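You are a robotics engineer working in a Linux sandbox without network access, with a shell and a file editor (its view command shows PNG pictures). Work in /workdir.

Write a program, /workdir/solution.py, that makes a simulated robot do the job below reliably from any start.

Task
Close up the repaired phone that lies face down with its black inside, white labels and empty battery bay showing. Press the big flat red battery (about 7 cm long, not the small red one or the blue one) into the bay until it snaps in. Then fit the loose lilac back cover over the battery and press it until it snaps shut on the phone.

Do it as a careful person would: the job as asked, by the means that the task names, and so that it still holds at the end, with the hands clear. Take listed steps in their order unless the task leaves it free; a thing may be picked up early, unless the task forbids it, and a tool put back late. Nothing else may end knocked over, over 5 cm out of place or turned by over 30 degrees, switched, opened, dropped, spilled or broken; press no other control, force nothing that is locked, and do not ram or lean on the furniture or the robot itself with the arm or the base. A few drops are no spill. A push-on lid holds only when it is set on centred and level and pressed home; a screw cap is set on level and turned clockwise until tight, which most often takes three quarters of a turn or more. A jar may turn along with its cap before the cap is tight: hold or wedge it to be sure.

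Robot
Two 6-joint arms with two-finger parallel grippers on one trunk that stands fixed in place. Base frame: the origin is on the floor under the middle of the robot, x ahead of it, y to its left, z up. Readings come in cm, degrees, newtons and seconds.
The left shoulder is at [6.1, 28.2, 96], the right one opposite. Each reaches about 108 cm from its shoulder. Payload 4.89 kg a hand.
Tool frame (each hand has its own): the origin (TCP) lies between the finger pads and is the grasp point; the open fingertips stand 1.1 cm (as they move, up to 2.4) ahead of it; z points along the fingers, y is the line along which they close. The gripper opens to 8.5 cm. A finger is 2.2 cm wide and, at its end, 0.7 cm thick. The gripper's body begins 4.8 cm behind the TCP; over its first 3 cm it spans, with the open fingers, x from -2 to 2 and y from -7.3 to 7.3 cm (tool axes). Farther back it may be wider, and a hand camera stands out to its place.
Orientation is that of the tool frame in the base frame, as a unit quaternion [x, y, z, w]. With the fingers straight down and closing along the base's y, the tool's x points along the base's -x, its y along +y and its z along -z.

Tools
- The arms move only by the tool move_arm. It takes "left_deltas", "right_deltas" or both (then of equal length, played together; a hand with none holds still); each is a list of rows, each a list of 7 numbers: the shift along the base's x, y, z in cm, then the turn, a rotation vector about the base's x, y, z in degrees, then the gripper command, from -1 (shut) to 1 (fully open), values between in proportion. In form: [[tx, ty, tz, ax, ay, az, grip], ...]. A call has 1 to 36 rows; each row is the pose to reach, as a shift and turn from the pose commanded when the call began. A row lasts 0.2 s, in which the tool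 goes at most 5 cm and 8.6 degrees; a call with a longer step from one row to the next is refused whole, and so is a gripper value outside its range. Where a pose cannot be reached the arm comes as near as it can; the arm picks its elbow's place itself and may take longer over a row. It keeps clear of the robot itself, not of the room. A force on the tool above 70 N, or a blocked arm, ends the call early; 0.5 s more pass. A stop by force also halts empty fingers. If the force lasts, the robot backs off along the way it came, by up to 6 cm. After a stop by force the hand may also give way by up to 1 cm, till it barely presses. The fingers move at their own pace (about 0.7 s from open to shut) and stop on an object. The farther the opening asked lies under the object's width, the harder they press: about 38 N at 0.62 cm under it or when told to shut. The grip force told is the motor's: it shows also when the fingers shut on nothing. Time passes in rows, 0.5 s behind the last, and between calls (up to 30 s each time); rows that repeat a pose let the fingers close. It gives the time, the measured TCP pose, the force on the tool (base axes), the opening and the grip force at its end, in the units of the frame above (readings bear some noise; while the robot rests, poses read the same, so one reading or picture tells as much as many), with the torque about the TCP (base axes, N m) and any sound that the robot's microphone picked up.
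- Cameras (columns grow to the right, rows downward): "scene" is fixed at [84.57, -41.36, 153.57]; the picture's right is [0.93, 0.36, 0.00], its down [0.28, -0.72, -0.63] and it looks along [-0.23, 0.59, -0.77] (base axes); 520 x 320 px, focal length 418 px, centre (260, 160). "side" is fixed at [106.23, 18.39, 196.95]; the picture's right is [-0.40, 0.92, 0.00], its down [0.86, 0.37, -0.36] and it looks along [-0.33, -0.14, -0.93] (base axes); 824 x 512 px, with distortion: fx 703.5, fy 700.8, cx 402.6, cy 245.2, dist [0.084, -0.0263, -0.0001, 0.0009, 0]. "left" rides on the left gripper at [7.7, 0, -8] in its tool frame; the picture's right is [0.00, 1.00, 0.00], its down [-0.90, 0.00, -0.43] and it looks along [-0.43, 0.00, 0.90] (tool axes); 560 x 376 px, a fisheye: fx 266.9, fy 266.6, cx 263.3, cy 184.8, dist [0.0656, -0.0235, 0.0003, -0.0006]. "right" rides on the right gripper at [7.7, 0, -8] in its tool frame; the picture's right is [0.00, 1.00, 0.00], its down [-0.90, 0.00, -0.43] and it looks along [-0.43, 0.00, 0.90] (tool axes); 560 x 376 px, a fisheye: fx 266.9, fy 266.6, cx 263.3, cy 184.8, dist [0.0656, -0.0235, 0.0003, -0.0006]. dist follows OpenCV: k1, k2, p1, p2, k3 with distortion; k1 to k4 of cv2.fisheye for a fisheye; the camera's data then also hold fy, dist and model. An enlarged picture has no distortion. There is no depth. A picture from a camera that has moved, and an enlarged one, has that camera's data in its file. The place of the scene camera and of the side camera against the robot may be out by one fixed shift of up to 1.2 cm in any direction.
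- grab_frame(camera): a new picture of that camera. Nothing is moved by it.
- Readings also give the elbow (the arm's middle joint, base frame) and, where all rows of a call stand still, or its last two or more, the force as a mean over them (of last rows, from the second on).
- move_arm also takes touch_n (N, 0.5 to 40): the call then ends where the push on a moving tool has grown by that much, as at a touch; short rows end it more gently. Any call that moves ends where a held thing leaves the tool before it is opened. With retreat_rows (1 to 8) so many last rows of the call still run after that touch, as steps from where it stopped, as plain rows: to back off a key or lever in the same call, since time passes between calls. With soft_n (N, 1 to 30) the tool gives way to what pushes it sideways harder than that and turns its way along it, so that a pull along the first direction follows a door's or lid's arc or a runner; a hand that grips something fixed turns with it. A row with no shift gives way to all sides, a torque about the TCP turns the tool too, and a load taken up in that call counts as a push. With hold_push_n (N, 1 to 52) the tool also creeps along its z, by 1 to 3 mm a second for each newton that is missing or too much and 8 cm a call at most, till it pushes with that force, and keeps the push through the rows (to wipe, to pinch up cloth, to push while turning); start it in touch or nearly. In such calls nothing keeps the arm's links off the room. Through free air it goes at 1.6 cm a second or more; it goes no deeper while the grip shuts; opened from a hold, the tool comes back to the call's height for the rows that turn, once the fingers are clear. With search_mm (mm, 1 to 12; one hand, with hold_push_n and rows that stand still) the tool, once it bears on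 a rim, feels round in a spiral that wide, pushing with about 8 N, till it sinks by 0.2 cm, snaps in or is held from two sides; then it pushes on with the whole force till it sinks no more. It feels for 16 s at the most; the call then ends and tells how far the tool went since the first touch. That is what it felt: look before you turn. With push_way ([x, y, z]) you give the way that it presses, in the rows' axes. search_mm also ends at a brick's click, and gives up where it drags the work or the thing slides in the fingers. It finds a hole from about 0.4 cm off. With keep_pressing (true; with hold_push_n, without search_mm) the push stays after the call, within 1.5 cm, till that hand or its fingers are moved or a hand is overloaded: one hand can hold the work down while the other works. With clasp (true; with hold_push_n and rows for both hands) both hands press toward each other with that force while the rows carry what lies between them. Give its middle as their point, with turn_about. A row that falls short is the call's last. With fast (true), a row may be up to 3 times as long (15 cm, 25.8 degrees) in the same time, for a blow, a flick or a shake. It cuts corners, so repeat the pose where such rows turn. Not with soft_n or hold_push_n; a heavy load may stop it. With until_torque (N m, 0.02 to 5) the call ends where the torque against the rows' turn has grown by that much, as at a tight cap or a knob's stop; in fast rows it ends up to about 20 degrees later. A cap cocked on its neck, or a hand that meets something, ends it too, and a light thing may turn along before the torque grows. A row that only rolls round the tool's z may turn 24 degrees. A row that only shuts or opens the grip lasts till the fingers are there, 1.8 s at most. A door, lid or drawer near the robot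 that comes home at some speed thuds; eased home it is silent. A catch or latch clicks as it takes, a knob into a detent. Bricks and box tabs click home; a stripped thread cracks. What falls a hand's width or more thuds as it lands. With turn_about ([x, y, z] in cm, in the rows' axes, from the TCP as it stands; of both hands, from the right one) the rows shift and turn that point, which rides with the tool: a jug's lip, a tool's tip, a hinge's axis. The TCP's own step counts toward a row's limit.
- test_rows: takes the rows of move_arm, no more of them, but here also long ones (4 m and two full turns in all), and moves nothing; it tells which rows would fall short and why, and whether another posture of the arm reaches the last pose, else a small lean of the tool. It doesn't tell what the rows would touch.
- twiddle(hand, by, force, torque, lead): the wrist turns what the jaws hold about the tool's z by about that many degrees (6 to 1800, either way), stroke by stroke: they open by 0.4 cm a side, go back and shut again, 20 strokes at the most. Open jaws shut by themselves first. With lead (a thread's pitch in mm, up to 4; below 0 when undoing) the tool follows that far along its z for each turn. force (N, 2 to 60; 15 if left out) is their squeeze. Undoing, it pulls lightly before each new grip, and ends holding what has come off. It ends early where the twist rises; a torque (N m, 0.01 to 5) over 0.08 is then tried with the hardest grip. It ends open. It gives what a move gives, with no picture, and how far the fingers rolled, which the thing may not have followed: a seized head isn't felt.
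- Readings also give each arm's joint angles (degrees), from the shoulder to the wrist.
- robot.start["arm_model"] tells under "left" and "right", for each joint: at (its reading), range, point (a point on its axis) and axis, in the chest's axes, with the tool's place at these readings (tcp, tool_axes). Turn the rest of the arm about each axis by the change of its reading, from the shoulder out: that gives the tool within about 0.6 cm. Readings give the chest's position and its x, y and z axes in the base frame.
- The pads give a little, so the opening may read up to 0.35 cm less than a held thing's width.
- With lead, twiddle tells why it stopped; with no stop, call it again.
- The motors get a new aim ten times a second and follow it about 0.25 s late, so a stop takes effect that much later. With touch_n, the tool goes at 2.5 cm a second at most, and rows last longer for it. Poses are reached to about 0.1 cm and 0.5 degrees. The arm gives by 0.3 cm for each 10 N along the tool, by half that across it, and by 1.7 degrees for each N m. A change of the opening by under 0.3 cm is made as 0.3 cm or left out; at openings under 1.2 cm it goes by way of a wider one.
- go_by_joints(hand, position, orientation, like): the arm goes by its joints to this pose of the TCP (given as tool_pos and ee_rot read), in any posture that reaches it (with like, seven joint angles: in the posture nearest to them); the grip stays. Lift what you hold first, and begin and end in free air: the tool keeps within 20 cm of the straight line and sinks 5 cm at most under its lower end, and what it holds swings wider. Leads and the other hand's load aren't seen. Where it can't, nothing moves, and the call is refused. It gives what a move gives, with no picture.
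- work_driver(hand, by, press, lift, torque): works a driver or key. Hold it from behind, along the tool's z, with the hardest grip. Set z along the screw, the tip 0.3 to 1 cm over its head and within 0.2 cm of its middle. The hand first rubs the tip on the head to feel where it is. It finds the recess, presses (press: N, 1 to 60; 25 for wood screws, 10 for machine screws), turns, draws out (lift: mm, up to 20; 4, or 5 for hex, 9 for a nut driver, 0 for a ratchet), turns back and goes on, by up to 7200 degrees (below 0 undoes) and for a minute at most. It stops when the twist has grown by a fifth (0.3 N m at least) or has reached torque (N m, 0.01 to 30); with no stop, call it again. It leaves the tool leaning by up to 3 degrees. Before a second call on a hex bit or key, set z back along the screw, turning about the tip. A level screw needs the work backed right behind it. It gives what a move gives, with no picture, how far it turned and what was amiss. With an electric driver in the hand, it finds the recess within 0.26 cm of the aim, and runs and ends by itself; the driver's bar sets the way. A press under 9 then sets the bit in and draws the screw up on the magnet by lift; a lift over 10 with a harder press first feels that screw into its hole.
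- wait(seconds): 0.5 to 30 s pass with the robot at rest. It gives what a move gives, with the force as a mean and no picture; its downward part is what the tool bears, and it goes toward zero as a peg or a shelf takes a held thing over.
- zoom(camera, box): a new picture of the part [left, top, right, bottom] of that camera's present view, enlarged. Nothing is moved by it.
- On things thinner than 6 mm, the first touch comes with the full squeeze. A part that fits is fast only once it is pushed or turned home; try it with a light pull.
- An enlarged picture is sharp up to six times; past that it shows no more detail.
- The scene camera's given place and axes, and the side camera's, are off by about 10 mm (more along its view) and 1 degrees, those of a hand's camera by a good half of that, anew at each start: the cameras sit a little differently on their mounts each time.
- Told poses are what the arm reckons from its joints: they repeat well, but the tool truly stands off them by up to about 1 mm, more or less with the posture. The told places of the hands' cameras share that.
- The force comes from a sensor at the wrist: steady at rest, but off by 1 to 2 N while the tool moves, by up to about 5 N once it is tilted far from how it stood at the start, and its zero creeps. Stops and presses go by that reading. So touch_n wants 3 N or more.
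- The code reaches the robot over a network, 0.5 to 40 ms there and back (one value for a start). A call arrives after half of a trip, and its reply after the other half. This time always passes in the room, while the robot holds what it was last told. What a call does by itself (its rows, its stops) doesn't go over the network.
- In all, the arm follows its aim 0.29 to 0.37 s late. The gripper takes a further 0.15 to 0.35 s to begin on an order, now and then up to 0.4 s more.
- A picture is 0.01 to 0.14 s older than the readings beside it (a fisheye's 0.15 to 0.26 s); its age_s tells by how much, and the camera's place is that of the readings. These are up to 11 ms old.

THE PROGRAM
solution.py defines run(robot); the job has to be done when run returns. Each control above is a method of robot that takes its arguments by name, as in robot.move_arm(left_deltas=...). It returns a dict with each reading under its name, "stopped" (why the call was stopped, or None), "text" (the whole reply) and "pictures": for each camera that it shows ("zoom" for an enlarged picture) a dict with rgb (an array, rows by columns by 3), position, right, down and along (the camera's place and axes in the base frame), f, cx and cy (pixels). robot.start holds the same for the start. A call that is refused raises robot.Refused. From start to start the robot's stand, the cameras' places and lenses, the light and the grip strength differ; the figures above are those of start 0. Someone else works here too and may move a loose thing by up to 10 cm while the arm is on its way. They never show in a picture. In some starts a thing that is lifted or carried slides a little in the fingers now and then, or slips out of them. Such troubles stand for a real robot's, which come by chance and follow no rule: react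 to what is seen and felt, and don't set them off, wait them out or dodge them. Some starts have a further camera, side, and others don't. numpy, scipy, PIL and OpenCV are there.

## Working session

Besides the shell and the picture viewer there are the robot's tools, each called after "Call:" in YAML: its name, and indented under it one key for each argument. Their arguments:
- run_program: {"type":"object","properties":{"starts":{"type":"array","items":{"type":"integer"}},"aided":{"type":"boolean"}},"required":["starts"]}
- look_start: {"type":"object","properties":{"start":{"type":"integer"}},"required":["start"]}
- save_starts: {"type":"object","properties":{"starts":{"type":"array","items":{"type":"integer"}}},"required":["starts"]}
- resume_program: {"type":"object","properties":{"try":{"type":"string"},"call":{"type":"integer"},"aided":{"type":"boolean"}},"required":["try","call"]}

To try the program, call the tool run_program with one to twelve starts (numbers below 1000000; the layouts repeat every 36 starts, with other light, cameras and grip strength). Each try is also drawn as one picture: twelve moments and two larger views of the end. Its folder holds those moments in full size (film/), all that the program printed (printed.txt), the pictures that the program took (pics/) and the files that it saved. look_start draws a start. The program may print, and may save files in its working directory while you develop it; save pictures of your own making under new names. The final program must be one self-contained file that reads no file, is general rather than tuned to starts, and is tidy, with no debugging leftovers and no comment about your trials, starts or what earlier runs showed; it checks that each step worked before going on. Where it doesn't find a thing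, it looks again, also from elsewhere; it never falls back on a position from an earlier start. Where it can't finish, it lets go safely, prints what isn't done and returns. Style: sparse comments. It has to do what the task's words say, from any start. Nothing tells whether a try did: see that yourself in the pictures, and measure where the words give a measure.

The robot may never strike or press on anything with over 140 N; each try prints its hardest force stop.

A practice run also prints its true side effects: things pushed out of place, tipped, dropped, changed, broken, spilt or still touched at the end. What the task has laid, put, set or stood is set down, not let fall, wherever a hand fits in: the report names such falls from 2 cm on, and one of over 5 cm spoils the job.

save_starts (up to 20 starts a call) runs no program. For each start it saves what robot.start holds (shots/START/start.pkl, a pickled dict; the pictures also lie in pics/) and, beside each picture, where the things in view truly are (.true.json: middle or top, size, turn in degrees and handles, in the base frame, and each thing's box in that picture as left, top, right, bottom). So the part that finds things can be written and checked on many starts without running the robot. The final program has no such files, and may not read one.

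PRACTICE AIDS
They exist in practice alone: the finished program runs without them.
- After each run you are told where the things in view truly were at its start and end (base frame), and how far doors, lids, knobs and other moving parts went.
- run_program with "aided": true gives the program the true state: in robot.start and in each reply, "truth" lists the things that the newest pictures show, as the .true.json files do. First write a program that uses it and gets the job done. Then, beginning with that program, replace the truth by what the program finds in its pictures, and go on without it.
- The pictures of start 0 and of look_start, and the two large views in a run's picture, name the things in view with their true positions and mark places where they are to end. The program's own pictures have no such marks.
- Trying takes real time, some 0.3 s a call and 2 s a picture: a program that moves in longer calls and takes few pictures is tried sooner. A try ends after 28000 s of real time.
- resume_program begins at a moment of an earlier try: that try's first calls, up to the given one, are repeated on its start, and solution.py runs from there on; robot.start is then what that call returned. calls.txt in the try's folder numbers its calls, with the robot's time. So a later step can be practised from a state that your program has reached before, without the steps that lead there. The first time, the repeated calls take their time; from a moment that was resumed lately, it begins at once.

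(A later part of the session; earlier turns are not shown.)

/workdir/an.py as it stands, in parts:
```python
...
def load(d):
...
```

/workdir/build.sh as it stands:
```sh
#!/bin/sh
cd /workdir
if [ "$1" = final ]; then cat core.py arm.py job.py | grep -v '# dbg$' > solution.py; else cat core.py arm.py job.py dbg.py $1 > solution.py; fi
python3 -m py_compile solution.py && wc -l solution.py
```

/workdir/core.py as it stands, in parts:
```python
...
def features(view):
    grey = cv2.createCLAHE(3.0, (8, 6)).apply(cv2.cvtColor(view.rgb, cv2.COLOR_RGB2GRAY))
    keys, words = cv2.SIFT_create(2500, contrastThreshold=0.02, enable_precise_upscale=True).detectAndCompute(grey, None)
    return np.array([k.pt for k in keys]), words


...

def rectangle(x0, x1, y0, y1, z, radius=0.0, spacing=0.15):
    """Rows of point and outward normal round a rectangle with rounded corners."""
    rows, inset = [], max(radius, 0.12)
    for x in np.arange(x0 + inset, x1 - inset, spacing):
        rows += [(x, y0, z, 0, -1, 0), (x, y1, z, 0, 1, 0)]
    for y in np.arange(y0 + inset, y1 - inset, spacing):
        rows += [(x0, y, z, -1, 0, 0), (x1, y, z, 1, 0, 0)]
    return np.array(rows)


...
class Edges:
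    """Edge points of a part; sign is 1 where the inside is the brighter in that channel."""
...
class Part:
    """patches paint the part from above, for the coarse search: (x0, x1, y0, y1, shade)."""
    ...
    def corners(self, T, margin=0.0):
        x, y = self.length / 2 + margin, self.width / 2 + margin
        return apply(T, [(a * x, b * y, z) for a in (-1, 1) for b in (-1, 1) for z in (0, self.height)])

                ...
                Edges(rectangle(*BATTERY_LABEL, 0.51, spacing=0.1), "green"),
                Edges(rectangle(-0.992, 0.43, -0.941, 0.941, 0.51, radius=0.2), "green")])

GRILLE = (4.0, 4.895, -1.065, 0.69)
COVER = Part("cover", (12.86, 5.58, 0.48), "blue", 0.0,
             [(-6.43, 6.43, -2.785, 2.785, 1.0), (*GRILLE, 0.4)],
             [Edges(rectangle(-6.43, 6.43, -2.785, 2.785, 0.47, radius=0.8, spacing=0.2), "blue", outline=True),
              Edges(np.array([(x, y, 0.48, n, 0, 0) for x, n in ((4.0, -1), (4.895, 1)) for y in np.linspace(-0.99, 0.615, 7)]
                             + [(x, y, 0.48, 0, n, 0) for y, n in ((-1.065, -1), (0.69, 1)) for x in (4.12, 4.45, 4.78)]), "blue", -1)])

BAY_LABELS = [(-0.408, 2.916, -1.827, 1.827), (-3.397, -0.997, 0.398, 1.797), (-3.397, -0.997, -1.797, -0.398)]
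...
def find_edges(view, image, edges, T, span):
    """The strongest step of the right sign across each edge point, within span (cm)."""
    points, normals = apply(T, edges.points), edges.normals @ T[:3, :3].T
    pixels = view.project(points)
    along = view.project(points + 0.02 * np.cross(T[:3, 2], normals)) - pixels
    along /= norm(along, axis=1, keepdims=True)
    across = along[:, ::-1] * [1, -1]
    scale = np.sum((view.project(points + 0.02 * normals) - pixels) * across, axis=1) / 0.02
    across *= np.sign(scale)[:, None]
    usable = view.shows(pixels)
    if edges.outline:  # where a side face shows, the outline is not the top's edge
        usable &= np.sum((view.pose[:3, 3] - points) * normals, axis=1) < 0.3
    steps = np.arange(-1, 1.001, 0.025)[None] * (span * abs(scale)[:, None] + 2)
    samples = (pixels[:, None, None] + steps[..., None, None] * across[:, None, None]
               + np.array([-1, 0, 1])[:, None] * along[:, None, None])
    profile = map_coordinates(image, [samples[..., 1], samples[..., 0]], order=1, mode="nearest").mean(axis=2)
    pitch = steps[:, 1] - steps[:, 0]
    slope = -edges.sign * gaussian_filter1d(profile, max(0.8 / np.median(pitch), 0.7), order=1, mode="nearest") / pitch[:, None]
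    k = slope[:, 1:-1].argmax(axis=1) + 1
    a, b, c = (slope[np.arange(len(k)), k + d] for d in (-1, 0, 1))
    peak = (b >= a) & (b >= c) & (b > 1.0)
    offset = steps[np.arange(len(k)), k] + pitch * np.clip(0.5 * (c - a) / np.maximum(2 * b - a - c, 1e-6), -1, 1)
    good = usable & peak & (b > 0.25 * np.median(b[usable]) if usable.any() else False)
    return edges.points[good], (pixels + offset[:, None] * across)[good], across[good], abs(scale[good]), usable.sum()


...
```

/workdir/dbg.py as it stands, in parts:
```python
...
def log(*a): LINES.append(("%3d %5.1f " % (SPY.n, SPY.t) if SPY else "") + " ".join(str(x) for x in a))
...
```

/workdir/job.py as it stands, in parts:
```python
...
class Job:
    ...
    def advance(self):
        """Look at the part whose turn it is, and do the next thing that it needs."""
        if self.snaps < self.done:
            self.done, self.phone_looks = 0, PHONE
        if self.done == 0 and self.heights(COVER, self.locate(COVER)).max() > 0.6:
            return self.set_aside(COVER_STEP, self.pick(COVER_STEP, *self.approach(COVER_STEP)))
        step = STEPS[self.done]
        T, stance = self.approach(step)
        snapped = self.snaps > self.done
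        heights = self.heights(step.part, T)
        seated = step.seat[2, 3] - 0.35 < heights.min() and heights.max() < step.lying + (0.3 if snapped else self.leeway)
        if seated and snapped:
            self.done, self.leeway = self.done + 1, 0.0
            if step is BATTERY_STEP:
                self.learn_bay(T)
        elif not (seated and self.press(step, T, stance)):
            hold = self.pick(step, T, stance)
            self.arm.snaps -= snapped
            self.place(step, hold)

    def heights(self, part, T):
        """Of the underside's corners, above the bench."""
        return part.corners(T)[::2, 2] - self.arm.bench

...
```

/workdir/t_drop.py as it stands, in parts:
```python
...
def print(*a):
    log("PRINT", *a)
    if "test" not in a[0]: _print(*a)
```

View /workdir/runs/031_start104/film.png

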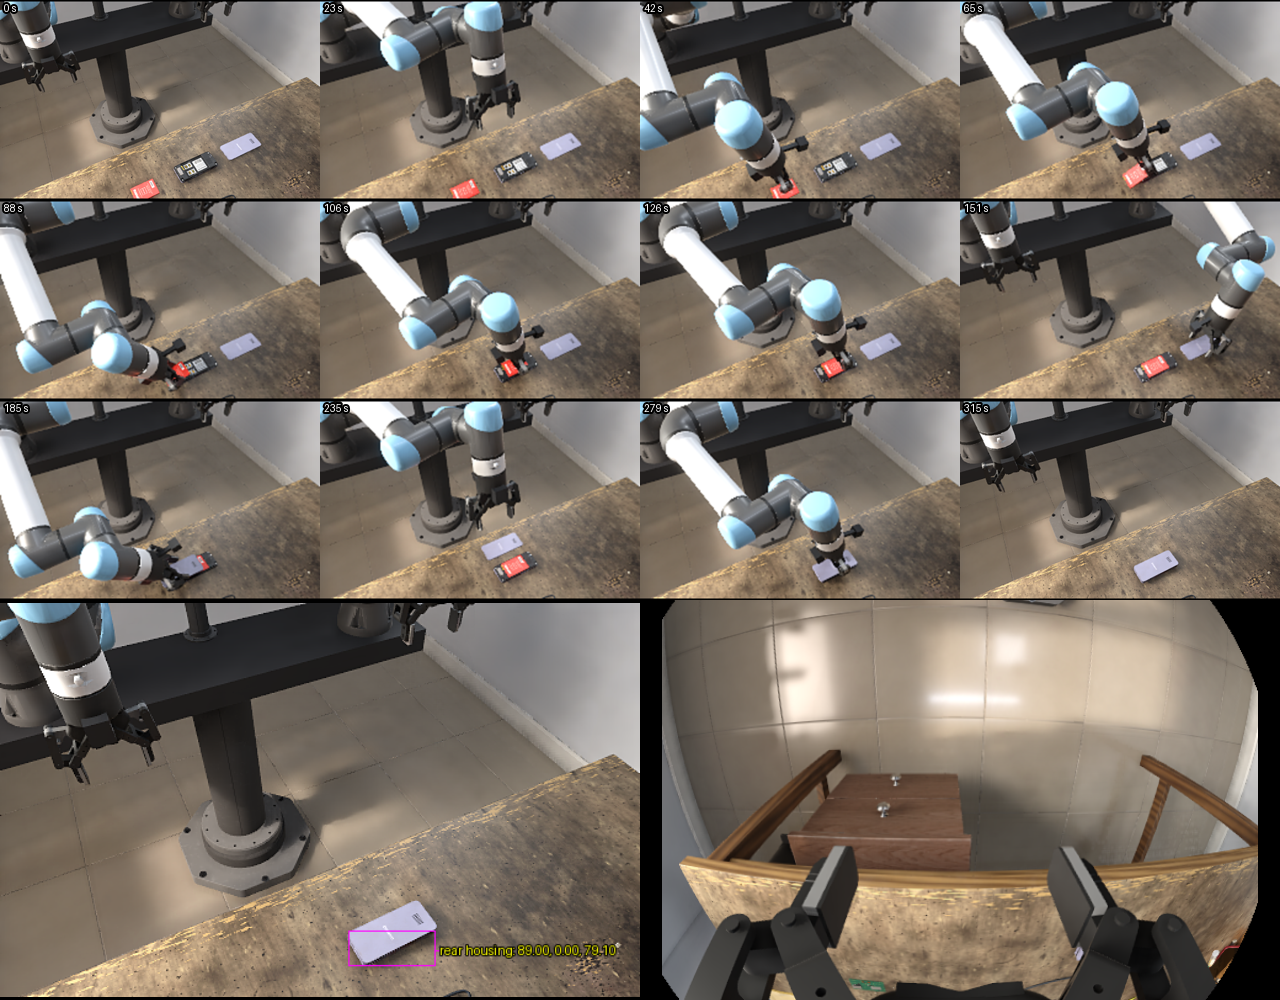

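```bash
cd /workdir && cat dbg.py lg.py pv.py; ls runs/031_start104/pics | tr '\n' ' '
```

```text
import pickle, time
np.set_printoptions(precision=3, suppress=True, linewidth=200)
class Spy:
    def __init__(s, robot):
        s.r, s.log, s.n, s.t, s.last = robot, [], 0, 0, robot.start
        s.start, s.Refused = robot.start, robot.Refused
    def __getattr__(s, name):
        def call(**kw):
            r = getattr(s.r, name)(**kw); s.n += 1
            s.t = r.get("t", s.t)
            if "truth" in r: s.last = r
            s.log.append((name, kw, r))
            return r
        return call
def show(T): return "%s h%.2f s%.2f" % (T[:3, 3], heading_of(T), slope_of(T))
LINES = []
SPY = None
def log(*a): LINES.append(("%3d %5.1f " % (SPY.n, SPY.t) if SPY else "") + " ".join(str(x) for x in a))
def tr(step):
    n = "rear housing" if step is None else "phone battery" if step.part is BATTERY else "back cover"
    return [(t["centre"], t["yaw"], t["tilt"]) for t in SPY.last.get("truth", []) if t["name"] == n] or ""
_run, _print = run, print
def print(*a):
    log("PRINT", *a); _print(*a)
def run(robot):
    global SPY
    SPY = Spy(robot)
    try: _run(SPY)
    finally:
        pickle.dump(SPY.log, open("log.pkl", "wb"))
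        open("trace.txt", "w").write("\n".join(LINES) + "\n")
import pickle,sys,glob
d=glob.glob(f'runs/{sys.argv[1]}*')[0]; a,b=int(sys.argv[2]),int(sys.argv[3])
L=pickle.load(open(d+'/log.pkl','rb'))
for n,(name,kw,r) in enumerate(L,1):
    if not a<=n<=b: continue
    arm='left' if 'left_deltas' in kw else 'right'
    ex=[l[:110] for l in r["text"].split("\n") if not l.startswith(("left","right","chest","t:"))]
    tr=[(t["name"][:7],t["centre"],t["yaw"],t["tilt"]) for t in r.get("truth",[]) if t["name"] in sys.argv[4:]]
    if name=='move_arm': print(n,r['t'],arm[0],r[arm+'_tool_pos'],r[arm+'_width'],r[arm+'_gripper_force'],r[arm+'_contact_force'],ex,tr)
    else: print(n,name,tr)
import sys,pickle,glob,cv2,numpy as np
d=glob.glob(f'runs/{sys.argv[1]}*')[0]; L=pickle.load(open(d+'/log.pkl','rb')); o=[]
for n in map(int,sys.argv[2:]):
    name,kw,r=L[n-1]
    i=r['pictures']['zoom' if name=='zoom' else kw['camera']]['rgb'][...,::-1]
    c=np.zeros((560,560,3),np.uint8); c[:i.shape[0],:i.shape[1]]=i[:560,:560]; cv2.putText(c,str(n),(5,18),0,.6,(0,255,255),1); o.append(c)
k=min(3,len(o))
while len(o)%k: o.append(o[0]*0)
cv2.imwrite('m1.png',np.vstack([np.hstack(o[j:j+k]) for j in range(0,len(o),k)]))
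000_left.json 000_left.png 000_right.json 000_right.png 000_scene.json 000_scene.png 000_side.json 000_side.png 002_right.json 002_right.png 004_right.json 004_right.png 007_right.json 007_right.png 009_right.json 009_right.png 012_right.json 012_right.png 013_zoom.json 013_zoom.png 014_right.json 014_right.png 015_zoom.json 015_zoom.png 017_right.json 017_right.png 018_zoom.json 018_zoom.png 022_zoom.json 022_zoom.png 032_right.json 032_right.png 033_zoom.json 033_zoom.png 037_zoom.json 037_zoom.png 045_zoom.json 045_zoom.png 051_right.json 051_right.png 052_zoom.json 052_zoom.png 053_zoom.json 053_zoom.png 054_zoom.json 054_zoom.png 057_right.json 057_right.png 058_zoom.json 058_zoom.png 062_zoom.json 062_zoom.png 068_zoom.json 068_zoom.png 071_zoom.json 071_zoom.png 077_zoom.json 077_zoom.png 080_zoom.json 080_zoom.png 084_zoom.json 084_zoom.png 087_zoom.json 087_zoom.png 090_zoom.json 090_zoom.png 094_zoom.json 094_zoom.png 108_zoom.json 108_zoom.png 109_zoom.json 109_zoom.png 114_left.json 114_left.png 116_left.json 116_left.png 118_left.json 118_left.png 121_left.json 121_left.png 124_zoom.json 124_zoom.png 131_zoom.json 131_zoom.png 137_left.json 137_left.png 138_zoom.json 138_zoom.png 156_zoom.json 156_zoom.png 161_zoom.json 161_zoom.png 165_zoom.json 165_zoom.png 166_right.json 166_right.png 167_zoom.json 167_zoom.png 173_right.json 173_right.png 174_zoom.json 174_zoom.png 180_zoom.json 180_zoom.png 186_zoom.json 186_zoom.png 193_right.json 193_right.png 194_zoom.json 194_zoom.png 195_right.json 195_right.png 196_zoom.json 196_zoom.png 197_zoom.json 197_zoom.png 198_zoom.json 198_zoom.png 201_right.json 201_right.png 202_zoom.json 202_zoom.png 205_zoom.json 205_zoom.png 217_zoom.json 217_zoom.png 218_zoom.json 218_zoom.png 221_zoom.json 221_zoom.png 228_zoom.json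 228_zoom.png 231_zoom.json 231_zoom.png 236_zoom.json 236_zoom.png 240_zoom.json 240_zoom.png 243_zoom.json 243_zoom.png 245_zoom.json 245_zoom.png 250_zoom.json 250_zoom.png 266_zoom.json 266_zoom.png 
```

```bash
cd /workdir && python3 lg.py 031_start104 106 166 | grep -v test_rows | cut -c1-330; python3 pv.py 031_start104 109 114 115 132 140 147
```

```text
106 151.6 l [88.91, 16.81, 80.28] 7.32 0.0 [-0.8, 1.1, 0.0] [] []
107 154.1 l [88.94, 16.9, 80.28] 5.56 18.2 [-0.6, 1.3, 0.1] [] []
108 155.8 l [88.92, 16.91, 83.17] 5.56 19.1 [0.1, 1.4, -0.2] [] []
109 zoom []
111 158.0 l [89.0, 5.38, 83.26] 5.04 0.1 [-0.5, 2.1, 1.0] ['heard: pop', 'stopped in row 8 (left hand): the held thing left the tool; the commanded pose is now the measured one'] []
112 159.5 l [88.97, 5.39, 87.0] 5.04 0.1 [-0.7, 1.1, 0.6] ['heard: snap'] []
113 162.0 l [88.97, 5.39, 87.0] 8.52 0.0 [-0.8, 1.1, 0.6] [] []
114 grab_frame []
115 zoom []
123 167.7 l [55.18, 25.52, 105.72] 8.52 0.0 [0.3, 0.0, 0.4] [] []
131 173.8 r [97.44, 4.7, 85.25] 7.32 0.1 [-1.9, -0.8, -1.4] [] []
132 zoom []
133 174.9 r [97.48, 4.65, 83.1] 7.32 0.1 [-1.7, -0.5, -1.3] [] []
134 177.6 r [97.46, 4.64, 81.12] 7.32 0.1 [-2.1, -0.7, -1.1] [] []
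135 180.1 r [97.45, 4.64, 81.14] 5.56 18.6 [-2.1, -1.0, -1.2] ['heard: pop'] []
136 182.3 r [97.29, 4.45, 82.45] 5.56 18.6 [-1.9, -1.1, -2.5] [] []
137 zoom []
139 185.4 r [89.05, -6.46, 83.09] 5.56 18.7 [-2.1, -0.2, -1.5] [] []
140 zoom []
141 grab_frame []
142 zoom []
144 192.5 r [88.92, 2.03, 83.19] 5.04 0.1 [-1.8, -0.7, -0.8] ['stopped in row 7 (right hand): the held thing left the tool; the commanded pose is now the measured one'] []
145 194.0 r [88.92, 2.05, 86.91] 5.04 0.0 [-1.9, -1.0, -1.6] [] []
146 196.5 r [88.93, 2.05, 86.91] 8.52 0.0 [-1.7, -0.6, -1.6] [] []
147 grab_frame []
148 zoom []
153 200.4 r [89.38, 1.72, 85.58] 7.32 0.0 [-1.6, -0.1, -0.3] [] []
154 zoom []
155 201.5 r [89.36, 1.72, 83.53] 7.32 0.0 [-1.0, 0.0, -0.3] [] []
156 204.2 r [89.37, 1.74, 81.57] 7.32 0.1 [-1.0, -0.3, -0.7] [] []
157 206.5 r [89.37, 1.74, 81.57] 5.6 18.9 [-1.3, -0.1, -0.5] [] []
158 208.0 r [89.26, 1.59, 83.2] 5.6 19.7 [-1.1, 0.5, -1.3] [] []
159 zoom []
160 210.3 r [80.44, -0.23, 83.11] 5.6 19.2 [-1.1, 0.0, -1.0] [] []
161 215.4 r [80.44, -0.24, 80.33] 5.6 19.2 [-1.2, 0.0, 0.9] ['stopped in row 23 (right hand): the force on the tool changed by as much as was asked; the commanded pose now '] []
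162 217.7 r [80.44, -0.24, 80.33] 7.08 0.0 [-1.5, 0.1, -0.5] [] []
163 219.6 r [80.43, -0.24, 86.96] 7.08 0.1 [-1.4, -0.2, -1.4] [] []
164 221.9 r [80.43, -0.24, 86.96] 8.48 0.0 [-1.5, 0.1, -1.5] [] []
165 grab_frame []
166 zoom []
```

View /workdir/m1.png

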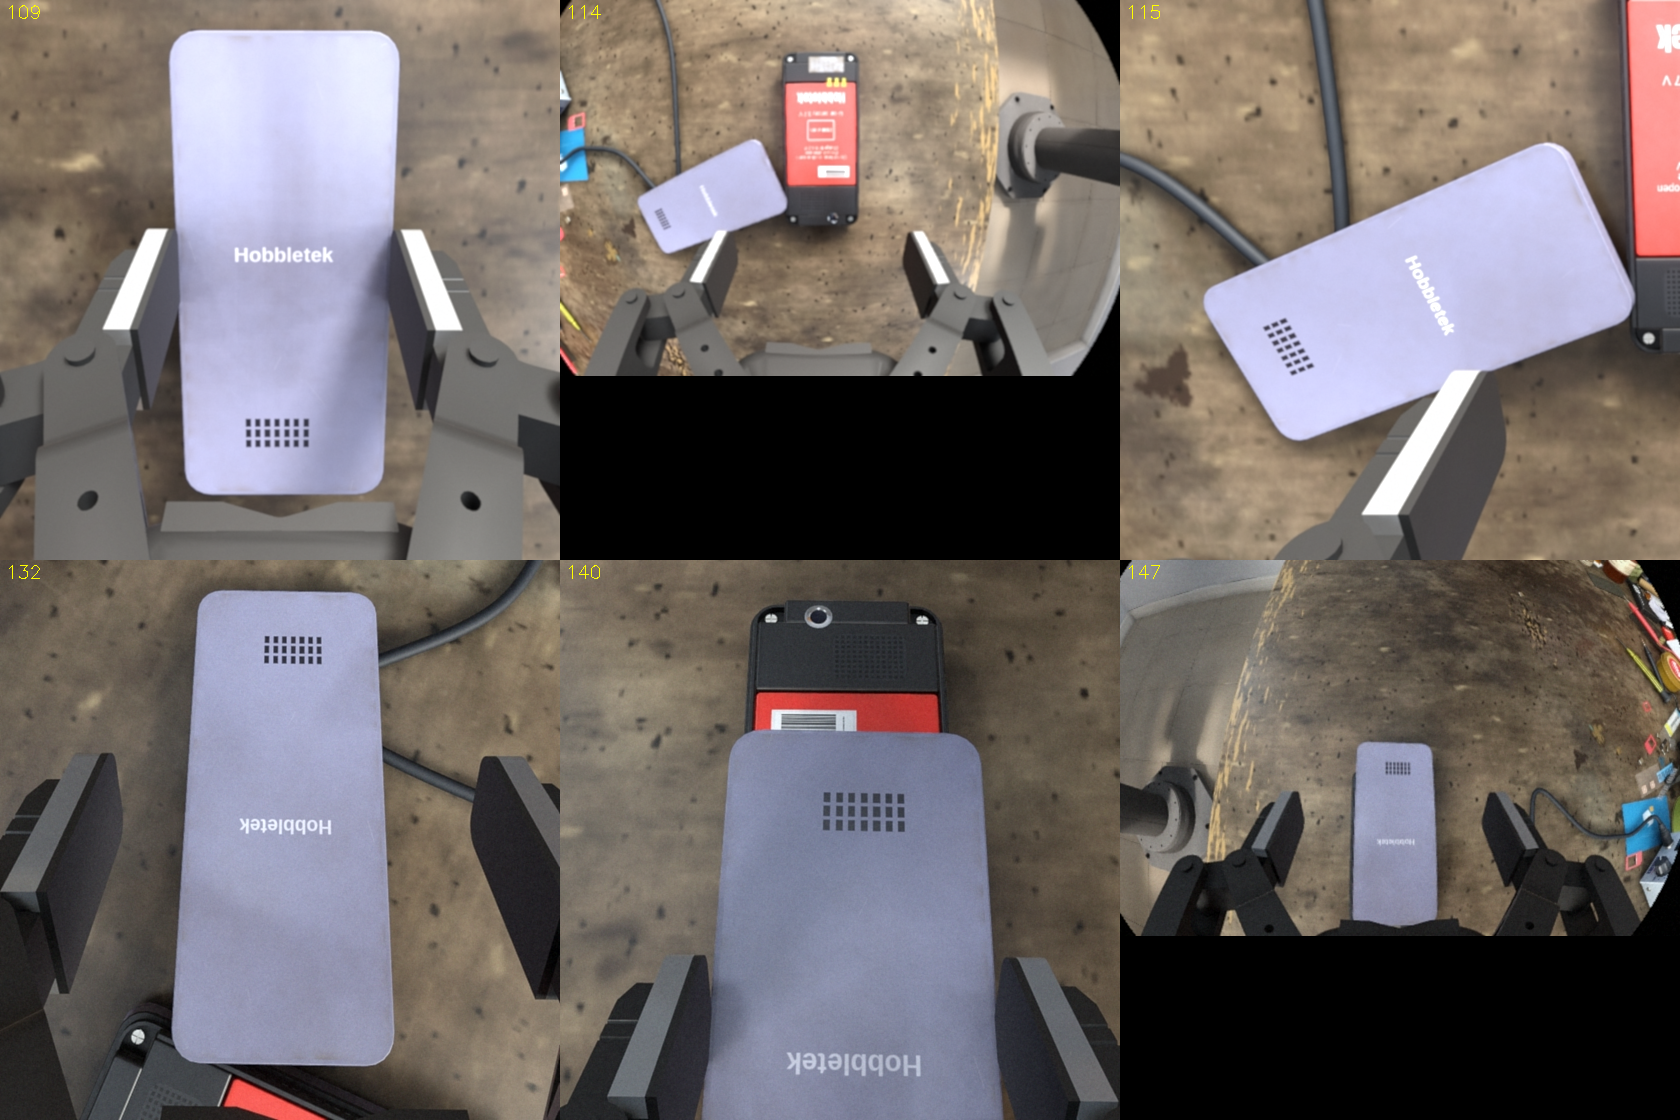

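```bash
cd /workdir && python3 - <<'E'
import pickle,glob,collections
c=collections.Counter(); k=collections.defaultdict(set)
for d in sorted(glob.glob('runs/0[23]*'))[-60:]:
    try: L=pickle.load(open(d+'/log.pkl','rb'))
    except Exception as e: continue
    for name,kw,r in L:
        k[name]|=set(r.keys())
        if 'heard' in r.get('text',''): c[(name,str(r.get('heard')))]+=1
for a in c.items(): print(a)
for n in k: print(n, sorted(x for x in k[n] if not x.startswith(('left','right'))))
E
awk 'length>120 && !/# dbg$/ {print FILENAME": "FNR": "length}' core.py arm.py job.py; python3 -m pyflakes --version; python3 -m flake8 --version; python3 -m pycodestyle --version
```

```text
(('move_arm', 'snap'), 118)
(('move_arm', 'pop'), 2)
move_arm ['chest axes', 'chest position', 'heard', 'pictures', 'stopped', 'stopped in row 1 (right hand)', 'stopped in row 10 (left hand)', 'stopped in row 10 (right hand)', 'stopped in row 11 (left hand)', 'stopped in row 11 (right hand)', 'stopped in row 12 (left hand)', 'stopped in row 12 (right hand)', 'stopped in row 13 (left hand)', 'stopped in row 13 (right hand)', 'stopped in row 14 (left hand)', 'stopped in row 14 (right hand)', 'stopped in row 15 (left hand)', 'stopped in row 15 (right hand)', 'stopped in row 16 (left hand)', 'stopped in row 16 (right hand)', 'stopped in row 17 (left hand)', 'stopped in row 17 (right hand)', 'stopped in row 22 (right hand)', 'stopped in row 23 (left hand)', 'stopped in row 23 (right hand)', 'stopped in row 24 (left hand)', 'stopped in row 3 (left hand)', 'stopped in row 3 (right hand)', 'stopped in row 4 (left hand)', 'stopped in row 4 (right hand)', 'stopped in row 5 (left hand)', 'stopped in row 5 (right hand)', 'stopped in row 6 (left hand)', 'stopped in row 6 (right hand)', 'stopped in row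 7 (left hand)', 'stopped in row 7 (right hand)', 'stopped in row 8 (left hand)', 'stopped in row 8 (right hand)', 'stopped in row 9 (left hand)', 'stopped in row 9 (right hand)', 't', 'text', 'truth']
grab_frame ['pictures', 'stopped', 'taken', 'text', 'truth']
zoom ['0.91 times; it has an f, cx and cy of its own', '0.92 times; it has an f, cx and cy of its own', '0.97 times; it has an f, cx and cy of its own', '1.00 times; it has an f, cx and cy of its own', '1.05 times; it has an f, cx and cy of its own', '1.06 times; it has an f, cx and cy of its own', '1.07 times; it has an f, cx and cy of its own', '1.08 times; it has an f, cx and cy of its own', '1.09 times; it has an f, cx and cy of its own', '1.11 times; it has an f, cx and cy of its own', '1.12 times; it has an f, cx and cy of its own', '1.21 times; it has an f, cx and cy of its own', '1.24 times; it has an f, cx and cy of its own', '1.34 times; it has an f, cx and cy of its own', '1.36 times; it has an f, cx and cy of its own', '1.37 times; it has an f, cx and cy of its own', '1.40 times; it has an f, cx and cy of its own', '1.49 times; it has an f, cx and cy of its own', '1.51 times; it has an f, cx and cy of its own', '1.58 times; it has an f, cx and cy of its own', '1.59 times; it has an f, cx and cy of its own', '1.60 times; it has an f, cx and cy of its own', '1.61 times; it has an f, cx and cy of its own', '1.62 times; it has an f, cx and cy of its own', '1.63 times; it has an f, cx and cy of its own', '1.64 times; it has an f, cx and cy of its own', '1.65 times; it has an f, cx and cy of its own', '1.66 times; it has an f, cx and cy of its own', '1.67 times; it has an f, cx and cy of its own', '1.68 times; it has an f, cx and cy of its own', '1.69 times; it has an f, cx and cy of its own', '1.70 times;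 it has an f, cx and cy of its own', '1.71 times; it has an f, cx and cy of its own', '1.72 times; it has an f, cx and cy of its own', '1.73 times; it has an f, cx and cy of its own', '1.74 times; it has an f, cx and cy of its own', '1.75 times; it has an f, cx and cy of its own', '1.76 times; it has an f, cx and cy of its own', '1.77 times; it has an f, cx and cy of its own', '1.78 times; it has an f, cx and cy of its own', '1.79 times; it has an f, cx and cy of its own', '1.80 times; it has an f, cx and cy of its own', '1.81 times; it has an f, cx and cy of its own', '1.82 times; it has an f, cx and cy of its own', '1.83 times; it has an f, cx and cy of its own', '1.84 times; it has an f, cx and cy of its own', '1.85 times; it has an f, cx and cy of its own', '1.86 times; it has an f, cx and cy of its own', '1.87 times; it has an f, cx and cy of its own', '1.88 times; it has an f, cx and cy of its own', '1.89 times; it has an f, cx and cy of its own', '1.90 times; it has an f, cx and cy of its own', '1.91 times; it has an f, cx and cy of its own', '1.92 times; it has an f, cx and cy of its own', '1.93 times; it has an f, cx and cy of its own', '1.94 times; it has an f, cx and cy of its own', '1.95 times; it has an f, cx and cy of its own', '1.96 times; it has an f, cx and cy of its own', '1.97 times; it has an f, cx and cy of its own', '1.98 times; it has an f, cx and cy of its own', '1.99 times; it has an f, cx and cy of its own', '2.00 times; it has an f, cx and cy of its own', '2.01 times; it has an f, cx and cy of its own', '2.02 times; it has an f, cx and cy of its own', '2.03 times; it has an f, cx and cy of its own', '2.04 times; it has an f, cx and cy of its own', '2.05 times; it has an f, cx and cy of its own', '2.06 times; it has an f, cx and cy of its own',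 '2.07 times; it has an f, cx and cy of its own', '2.08 times; it has an f, cx and cy of its own', '2.09 times; it has an f, cx and cy of its own', '2.10 times; it has an f, cx and cy of its own', '2.11 times; it has an f, cx and cy of its own', '2.12 times; it has an f, cx and cy of its own', '2.13 times; it has an f, cx and cy of its own', '2.14 times; it has an f, cx and cy of its own', '2.15 times; it has an f, cx and cy of its own', '2.16 times; it has an f, cx and cy of its own', '2.17 times; it has an f, cx and cy of its own', '2.18 times; it has an f, cx and cy of its own', '2.19 times; it has an f, cx and cy of its own', '2.20 times; it has an f, cx and cy of its own', '2.21 times; it has an f, cx and cy of its own', '2.22 times; it has an f, cx and cy of its own', '2.23 times; it has an f, cx and cy of its own', '2.24 times; it has an f, cx and cy of its own', '2.25 times; it has an f, cx and cy of its own', '2.26 times; it has an f, cx and cy of its own', '2.27 times; it has an f, cx and cy of its own', '2.28 times; it has an f, cx and cy of its own', '2.29 times; it has an f, cx and cy of its own', '2.30 times; it has an f, cx and cy of its own', '2.31 times; it has an f, cx and cy of its own', '2.32 times; it has an f, cx and cy of its own', '2.33 times; it has an f, cx and cy of its own', '2.34 times; it has an f, cx and cy of its own', '2.35 times; it has an f, cx and cy of its own', '2.36 times; it has an f, cx and cy of its own', '2.37 times; it has an f, cx and cy of its own', '2.38 times; it has an f, cx and cy of its own', '2.39 times; it has an f, cx and cy of its own', '2.40 times; it has an f, cx and cy of its own', '2.41 times; it has an f, cx and cy of its own', '2.42 times; it has an f, cx and cy of its own', '2.43 times; it has an f, cx and cy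 of its own', '2.44 times; it has an f, cx and cy of its own', '2.45 times; it has an f, cx and cy of its own', '2.46 times; it has an f, cx and cy of its own', '2.47 times; it has an f, cx and cy of its own', '2.48 times; it has an f, cx and cy of its own', '2.49 times; it has an f, cx and cy of its own', '2.50 times; it has an f, cx and cy of its own', '2.51 times; it has an f, cx and cy of its own', '2.52 times; it has an f, cx and cy of its own', '2.53 times; it has an f, cx and cy of its own', '2.54 times; it has an f, cx and cy of its own', '2.55 times; it has an f, cx and cy of its own', '2.56 times; it has an f, cx and cy of its own', '2.57 times; it has an f, cx and cy of its own', '2.58 times; it has an f, cx and cy of its own', '2.60 times; it has an f, cx and cy of its own', '2.62 times; it has an f, cx and cy of its own', '2.63 times; it has an f, cx and cy of its own', '2.64 times; it has an f, cx and cy of its own', '2.65 times; it has an f, cx and cy of its own', '2.66 times; it has an f, cx and cy of its own', '2.67 times; it has an f, cx and cy of its own', '2.68 times; it has an f, cx and cy of its own', '2.69 times; it has an f, cx and cy of its own', '2.70 times; it has an f, cx and cy of its own', '2.73 times; it has an f, cx and cy of its own', '2.74 times; it has an f, cx and cy of its own', '2.75 times; it has an f, cx and cy of its own', '2.76 times; it has an f, cx and cy of its own', '2.77 times; it has an f, cx and cy of its own', '2.78 times; it has an f, cx and cy of its own', '2.79 times; it has an f, cx and cy of its own', '2.80 times; it has an f, cx and cy of its own', '2.81 times; it has an f, cx and cy of its own', '2.82 times; it has an f, cx and cy of its own', '2.83 times; it has an f, cx and cy of its own', '2.84 times; it has an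 f, cx and cy of its own', '2.85 times; it has an f, cx and cy of its own', '2.86 times; it has an f, cx and cy of its own', '2.87 times; it has an f, cx and cy of its own', '2.88 times; it has an f, cx and cy of its own', '2.89 times; it has an f, cx and cy of its own', '2.90 times; it has an f, cx and cy of its own', '2.91 times; it has an f, cx and cy of its own', '2.92 times; it has an f, cx and cy of its own', '2.93 times; it has an f, cx and cy of its own', '2.94 times; it has an f, cx and cy of its own', '2.95 times; it has an f, cx and cy of its own', '2.96 times; it has an f, cx and cy of its own', '2.97 times; it has an f, cx and cy of its own', '2.99 times; it has an f, cx and cy of its own', '3.00 times; it has an f, cx and cy of its own', '3.02 times; it has an f, cx and cy of its own', '3.03 times; it has an f, cx and cy of its own', '3.04 times; it has an f, cx and cy of its own', '3.05 times; it has an f, cx and cy of its own', '3.06 times; it has an f, cx and cy of its own', '3.07 times; it has an f, cx and cy of its own', '3.08 times; it has an f, cx and cy of its own', '3.09 times; it has an f, cx and cy of its own', '3.10 times; it has an f, cx and cy of its own', '3.11 times; it has an f, cx and cy of its own', '3.13 times; it has an f, cx and cy of its own', '3.14 times; it has an f, cx and cy of its own', '3.15 times; it has an f, cx and cy of its own', '3.16 times; it has an f, cx and cy of its own', '3.17 times; it has an f, cx and cy of its own', '3.18 times; it has an f, cx and cy of its own', '3.19 times; it has an f, cx and cy of its own', '3.21 times; it has an f, cx and cy of its own', '3.22 times; it has an f, cx and cy of its own', '3.23 times; it has an f, cx and cy of its own', '3.25 times; it has an f, cx and cy of its own', '3.26 times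; it has an f, cx and cy of its own', '3.27 times; it has an f, cx and cy of its own', '3.28 times; it has an f, cx and cy of its own', '3.29 times; it has an f, cx and cy of its own', '3.30 times; it has an f, cx and cy of its own', '3.31 times; it has an f, cx and cy of its own', '3.32 times; it has an f, cx and cy of its own', '3.34 times; it has an f, cx and cy of its own', '3.35 times; it has an f, cx and cy of its own', '3.36 times; it has an f, cx and cy of its own', '3.37 times; it has an f, cx and cy of its own', '3.38 times; it has an f, cx and cy of its own', '3.39 times; it has an f, cx and cy of its own', '3.40 times; it has an f, cx and cy of its own', '3.41 times; it has an f, cx and cy of its own', '3.42 times; it has an f, cx and cy of its own', '3.43 times; it has an f, cx and cy of its own', '3.44 times; it has an f, cx and cy of its own', '3.45 times; it has an f, cx and cy of its own', '3.46 times; it has an f, cx and cy of its own', '3.47 times; it has an f, cx and cy of its own', '3.48 times; it has an f, cx and cy of its own', '3.49 times; it has an f, cx and cy of its own', '3.50 times; it has an f, cx and cy of its own', '3.51 times; it has an f, cx and cy of its own', '3.52 times; it has an f, cx and cy of its own', '3.54 times; it has an f, cx and cy of its own', '3.55 times; it has an f, cx and cy of its own', '3.56 times; it has an f, cx and cy of its own', '3.57 times; it has an f, cx and cy of its own', '3.59 times; it has an f, cx and cy of its own', '3.60 times; it has an f, cx and cy of its own', '3.61 times; it has an f, cx and cy of its own', '3.62 times; it has an f, cx and cy of its own', '3.63 times; it has an f, cx and cy of its own', '3.64 times; it has an f, cx and cy of its own', '3.65 times; it has an f, cx and cy of its own',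 '3.66 times; it has an f, cx and cy of its own', '3.67 times; it has an f, cx and cy of its own', '3.68 times; it has an f, cx and cy of its own', '3.69 times; it has an f, cx and cy of its own', '3.70 times; it has an f, cx and cy of its own', '3.71 times; it has an f, cx and cy of its own', '3.72 times; it has an f, cx and cy of its own', '3.73 times; it has an f, cx and cy of its own', '3.75 times; it has an f, cx and cy of its own', '3.76 times; it has an f, cx and cy of its own', '3.77 times; it has an f, cx and cy of its own', '3.78 times; it has an f, cx and cy of its own', '3.79 times; it has an f, cx and cy of its own', '3.80 times; it has an f, cx and cy of its own', '3.81 times; it has an f, cx and cy of its own', '3.82 times; it has an f, cx and cy of its own', '3.83 times; it has an f, cx and cy of its own', '3.84 times; it has an f, cx and cy of its own', '3.85 times; it has an f, cx and cy of its own', '3.86 times; it has an f, cx and cy of its own', '3.87 times; it has an f, cx and cy of its own', '3.88 times; it has an f, cx and cy of its own', '3.89 times; it has an f, cx and cy of its own', '3.90 times; it has an f, cx and cy of its own', '3.91 times; it has an f, cx and cy of its own', '3.92 times; it has an f, cx and cy of its own', '3.93 times; it has an f, cx and cy of its own', '3.94 times; it has an f, cx and cy of its own', '3.95 times; it has an f, cx and cy of its own', '3.96 times; it has an f, cx and cy of its own', '3.97 times; it has an f, cx and cy of its own', '3.98 times; it has an f, cx and cy of its own', '3.99 times; it has an f, cx and cy of its own', '4.00 times; it has an f, cx and cy of its own', '4.01 times; it has an f, cx and cy of its own', '4.02 times; it has an f, cx and cy of its own', '4.03 times; it has an f, cx and cy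 of its own', '4.04 times; it has an f, cx and cy of its own', '4.05 times; it has an f, cx and cy of its own', '4.06 times; it has an f, cx and cy of its own', '4.07 times; it has an f, cx and cy of its own', '4.08 times; it has an f, cx and cy of its own', '4.10 times; it has an f, cx and cy of its own', '4.11 times; it has an f, cx and cy of its own', '4.12 times; it has an f, cx and cy of its own', '4.13 times; it has an f, cx and cy of its own', '4.14 times; it has an f, cx and cy of its own', '4.15 times; it has an f, cx and cy of its own', '4.16 times; it has an f, cx and cy of its own', '4.17 times; it has an f, cx and cy of its own', '4.18 times; it has an f, cx and cy of its own', '4.19 times; it has an f, cx and cy of its own', '4.21 times; it has an f, cx and cy of its own', '4.24 times; it has an f, cx and cy of its own', '4.25 times; it has an f, cx and cy of its own', '4.27 times; it has an f, cx and cy of its own', '4.28 times; it has an f, cx and cy of its own', '4.29 times; it has an f, cx and cy of its own', '4.30 times; it has an f, cx and cy of its own', '4.32 times; it has an f, cx and cy of its own', '4.33 times; it has an f, cx and cy of its own', '4.34 times; it has an f, cx and cy of its own', '4.35 times; it has an f, cx and cy of its own', '4.36 times; it has an f, cx and cy of its own', '4.37 times; it has an f, cx and cy of its own', '4.38 times; it has an f, cx and cy of its own', '4.39 times; it has an f, cx and cy of its own', '4.40 times; it has an f, cx and cy of its own', '4.42 times; it has an f, cx and cy of its own', '4.43 times; it has an f, cx and cy of its own', '4.44 times; it has an f, cx and cy of its own', '4.45 times; it has an f, cx and cy of its own', '4.46 times; it has an f, cx and cy of its own', '4.47 times; it has an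 f, cx and cy of its own', '4.48 times; it has an f, cx and cy of its own', '4.49 times; it has an f, cx and cy of its own', '4.50 times; it has an f, cx and cy of its own', '4.51 times; it has an f, cx and cy of its own', '4.52 times; it has an f, cx and cy of its own', '4.56 times; it has an f, cx and cy of its own', '4.57 times; it has an f, cx and cy of its own', '4.59 times; it has an f, cx and cy of its own', '4.60 times; it has an f, cx and cy of its own', '4.61 times; it has an f, cx and cy of its own', '4.64 times; it has an f, cx and cy of its own', '4.65 times; it has an f, cx and cy of its own', '4.70 times; it has an f, cx and cy of its own', '4.72 times; it has an f, cx and cy of its own', '4.74 times; it has an f, cx and cy of its own', '4.76 times; it has an f, cx and cy of its own', '4.77 times; it has an f, cx and cy of its own', '4.78 times; it has an f, cx and cy of its own', '4.82 times; it has an f, cx and cy of its own', '4.86 times; it has an f, cx and cy of its own', '4.88 times; it has an f, cx and cy of its own', '4.90 times; it has an f, cx and cy of its own', '4.92 times; it has an f, cx and cy of its own', '4.93 times; it has an f, cx and cy of its own', '4.95 times; it has an f, cx and cy of its own', '5.03 times; it has an f, cx and cy of its own', '5.06 times; it has an f, cx and cy of its own', '5.07 times; it has an f, cx and cy of its own', '5.08 times; it has an f, cx and cy of its own', '5.09 times; it has an f, cx and cy of its own', '5.13 times; it has an f, cx and cy of its own', '5.14 times; it has an f, cx and cy of its own', '5.16 times; it has an f, cx and cy of its own', '5.18 times; it has an f, cx and cy of its own', '5.19 times; it has an f, cx and cy of its own', '5.22 times; it has an f, cx and cy of its own', '5.23 times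; it has an f, cx and cy of its own', '5.24 times; it has an f, cx and cy of its own', '5.25 times; it has an f, cx and cy of its own', '5.26 times; it has an f, cx and cy of its own', '5.27 times; it has an f, cx and cy of its own', '5.28 times; it has an f, cx and cy of its own', '5.29 times; it has an f, cx and cy of its own', '5.30 times; it has an f, cx and cy of its own', '5.32 times; it has an f, cx and cy of its own', '5.33 times; it has an f, cx and cy of its own', '5.34 times; it has an f, cx and cy of its own', '5.36 times; it has an f, cx and cy of its own', '5.40 times; it has an f, cx and cy of its own', '5.43 times; it has an f, cx and cy of its own', '5.44 times; it has an f, cx and cy of its own', '5.46 times; it has an f, cx and cy of its own', '5.52 times; it has an f, cx and cy of its own', '5.55 times; it has an f, cx and cy of its own', '5.56 times; it has an f, cx and cy of its own', '5.59 times; it has an f, cx and cy of its own', '5.61 times; it has an f, cx and cy of its own', '5.62 times; it has an f, cx and cy of its own', '5.63 times; it has an f, cx and cy of its own', '5.65 times; it has an f, cx and cy of its own', '5.66 times; it has an f, cx and cy of its own', '5.70 times; it has an f, cx and cy of its own', '5.72 times; it has an f, cx and cy of its own', '5.74 times; it has an f, cx and cy of its own', '5.85 times; it has an f, cx and cy of its own', '6.04 times; it has an f, cx and cy of its own', '6.08 times; it has an f, cx and cy of its own', '6.12 times; it has an f, cx and cy of its own', '6.81 times; it has an f, cx and cy of its own', '7.13 times; it has an f, cx and cy of its own', '7.20 times; it has an f, cx and cy of its own', '7.83 times; it has an f, cx and cy of its own', 'pictures', 'stopped', 'text', 'truth']
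test_rows ['every row is in reach', 'pictures', 'stopped', 'text', 'truth']
core.py: 123: 121
core.py: 234: 126
core.py: 235: 136
core.py: 298: 128
job.py: 67: 122
python3.13: No module named pyflakes
python3.13: No module named flake8
python3.13: No module named pycodestyle
```

```bash
cd /workdir && cp core.py core_v2.py && cp arm.py arm_v2.py && cp job.py job_v2.py && python3 - <<'E'
def sub(f, a, b):
    s = open(f).read(); assert s.count(a) == 1, (f, a, s.count(a)); open(f, 'w').write(s.replace(a, b))

sub('core.py', '''    keys, words = cv2.SIFT_create(2500, contrastThreshold=0.02, enable_precise_upscale=True).detectAndCompute(grey, None)
''', '''    sift = cv2.SIFT_create(2500, contrastThreshold=0.02, enable_precise_upscale=True)
    keys, words = sift.detectAndCompute(grey, None)
''')
sub('core.py', '''def rectangle(x0, x1, y0, y1, z, radius=0.0, spacing=0.15):
    """Rows of point and outward normal round a rectangle with rounded corners."""
    rows, inset = [], max(radius, 0.12)
''', '''def rectangle(x0, x1, y0, y1, z, inset=0.12, spacing=0.15):
    """Rows of point and outward normal along a rectangle's sides, ending inset short of its corners."""
    rows = []
''')
sub('core.py', '0.51, radius=0.2)', '0.51, inset=0.2)')
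sub('core.py', '''GRILLE = (4.0, 4.895, -1.065, 0.69)
COVER = Part("cover", (12.86, 5.58, 0.48), "blue", 0.0,
             [(-6.43, 6.43, -2.785, 2.785, 1.0), (*GRILLE, 0.4)],
             [Edges(rectangle(-6.43, 6.43, -2.785, 2.785, 0.47, radius=0.8, spacing=0.2), "blue", outline=True),
              Edges(np.array([(x, y, 0.48, n, 0, 0) for x, n in ((4.0, -1), (4.895, 1)) for y in np.linspace(-0.99, 0.615, 7)]
                             + [(x, y, 0.48, 0, n, 0) for y, n in ((-1.065, -1), (0.69, 1)) for x in (4.12, 4.45, 4.78)]), "blue", -1)])
''', '''COVER_TOP = (-6.43, 6.43, -2.785, 2.785)
GRILLE = (4.0, 4.895, -1.065, 0.69)
GRILLE_SLOTS = np.array(
    [(x, y, 0.48, n, 0, 0) for x, n in zip(GRILLE[:2], (-1, 1)) for y in np.linspace(-0.99, 0.615, 7)]
    + [(x, y, 0.48, 0, n, 0) for y, n in zip(GRILLE[2:], (-1, 1)) for x in np.linspace(4.12, 4.78, 3)])
COVER = Part("cover", (12.86, 5.58, 0.48), "blue", 0.0,
             [(*COVER_TOP, 1.0), (*GRILLE, 0.4)],
             [Edges(rectangle(*COVER_TOP, 0.47, inset=0.8, spacing=0.2), "blue", outline=True),
              Edges(GRILLE_SLOTS, "blue", sign=-1)])
''')
sub('core.py', '''    slope = -edges.sign * gaussian_filter1d(profile, max(0.8 / np.median(pitch), 0.7), order=1, mode="nearest") / pitch[:, None]
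''', '''    blur = max(0.8 / np.median(pitch), 0.7)
    slope = -edges.sign * gaussian_filter1d(profile, blur, order=1, mode="nearest") / pitch[:, None]
''')
sub('job.py', '''        seated = step.seat[2, 3] - 0.35 < heights.min() and heights.max() < step.lying + (0.3 if snapped else self.leeway)
''', '''        highest = step.lying + (0.3 if snapped else self.leeway)
        seated = step.seat[2, 3] - 0.35 < heights.min() and heights.max() < highest
''')
E
awk 'length>120 && !/# dbg$/ {print FILENAME": "FNR": "length}' core.py arm.py job.py; ./build.sh
```

```text
859 solution.py
```

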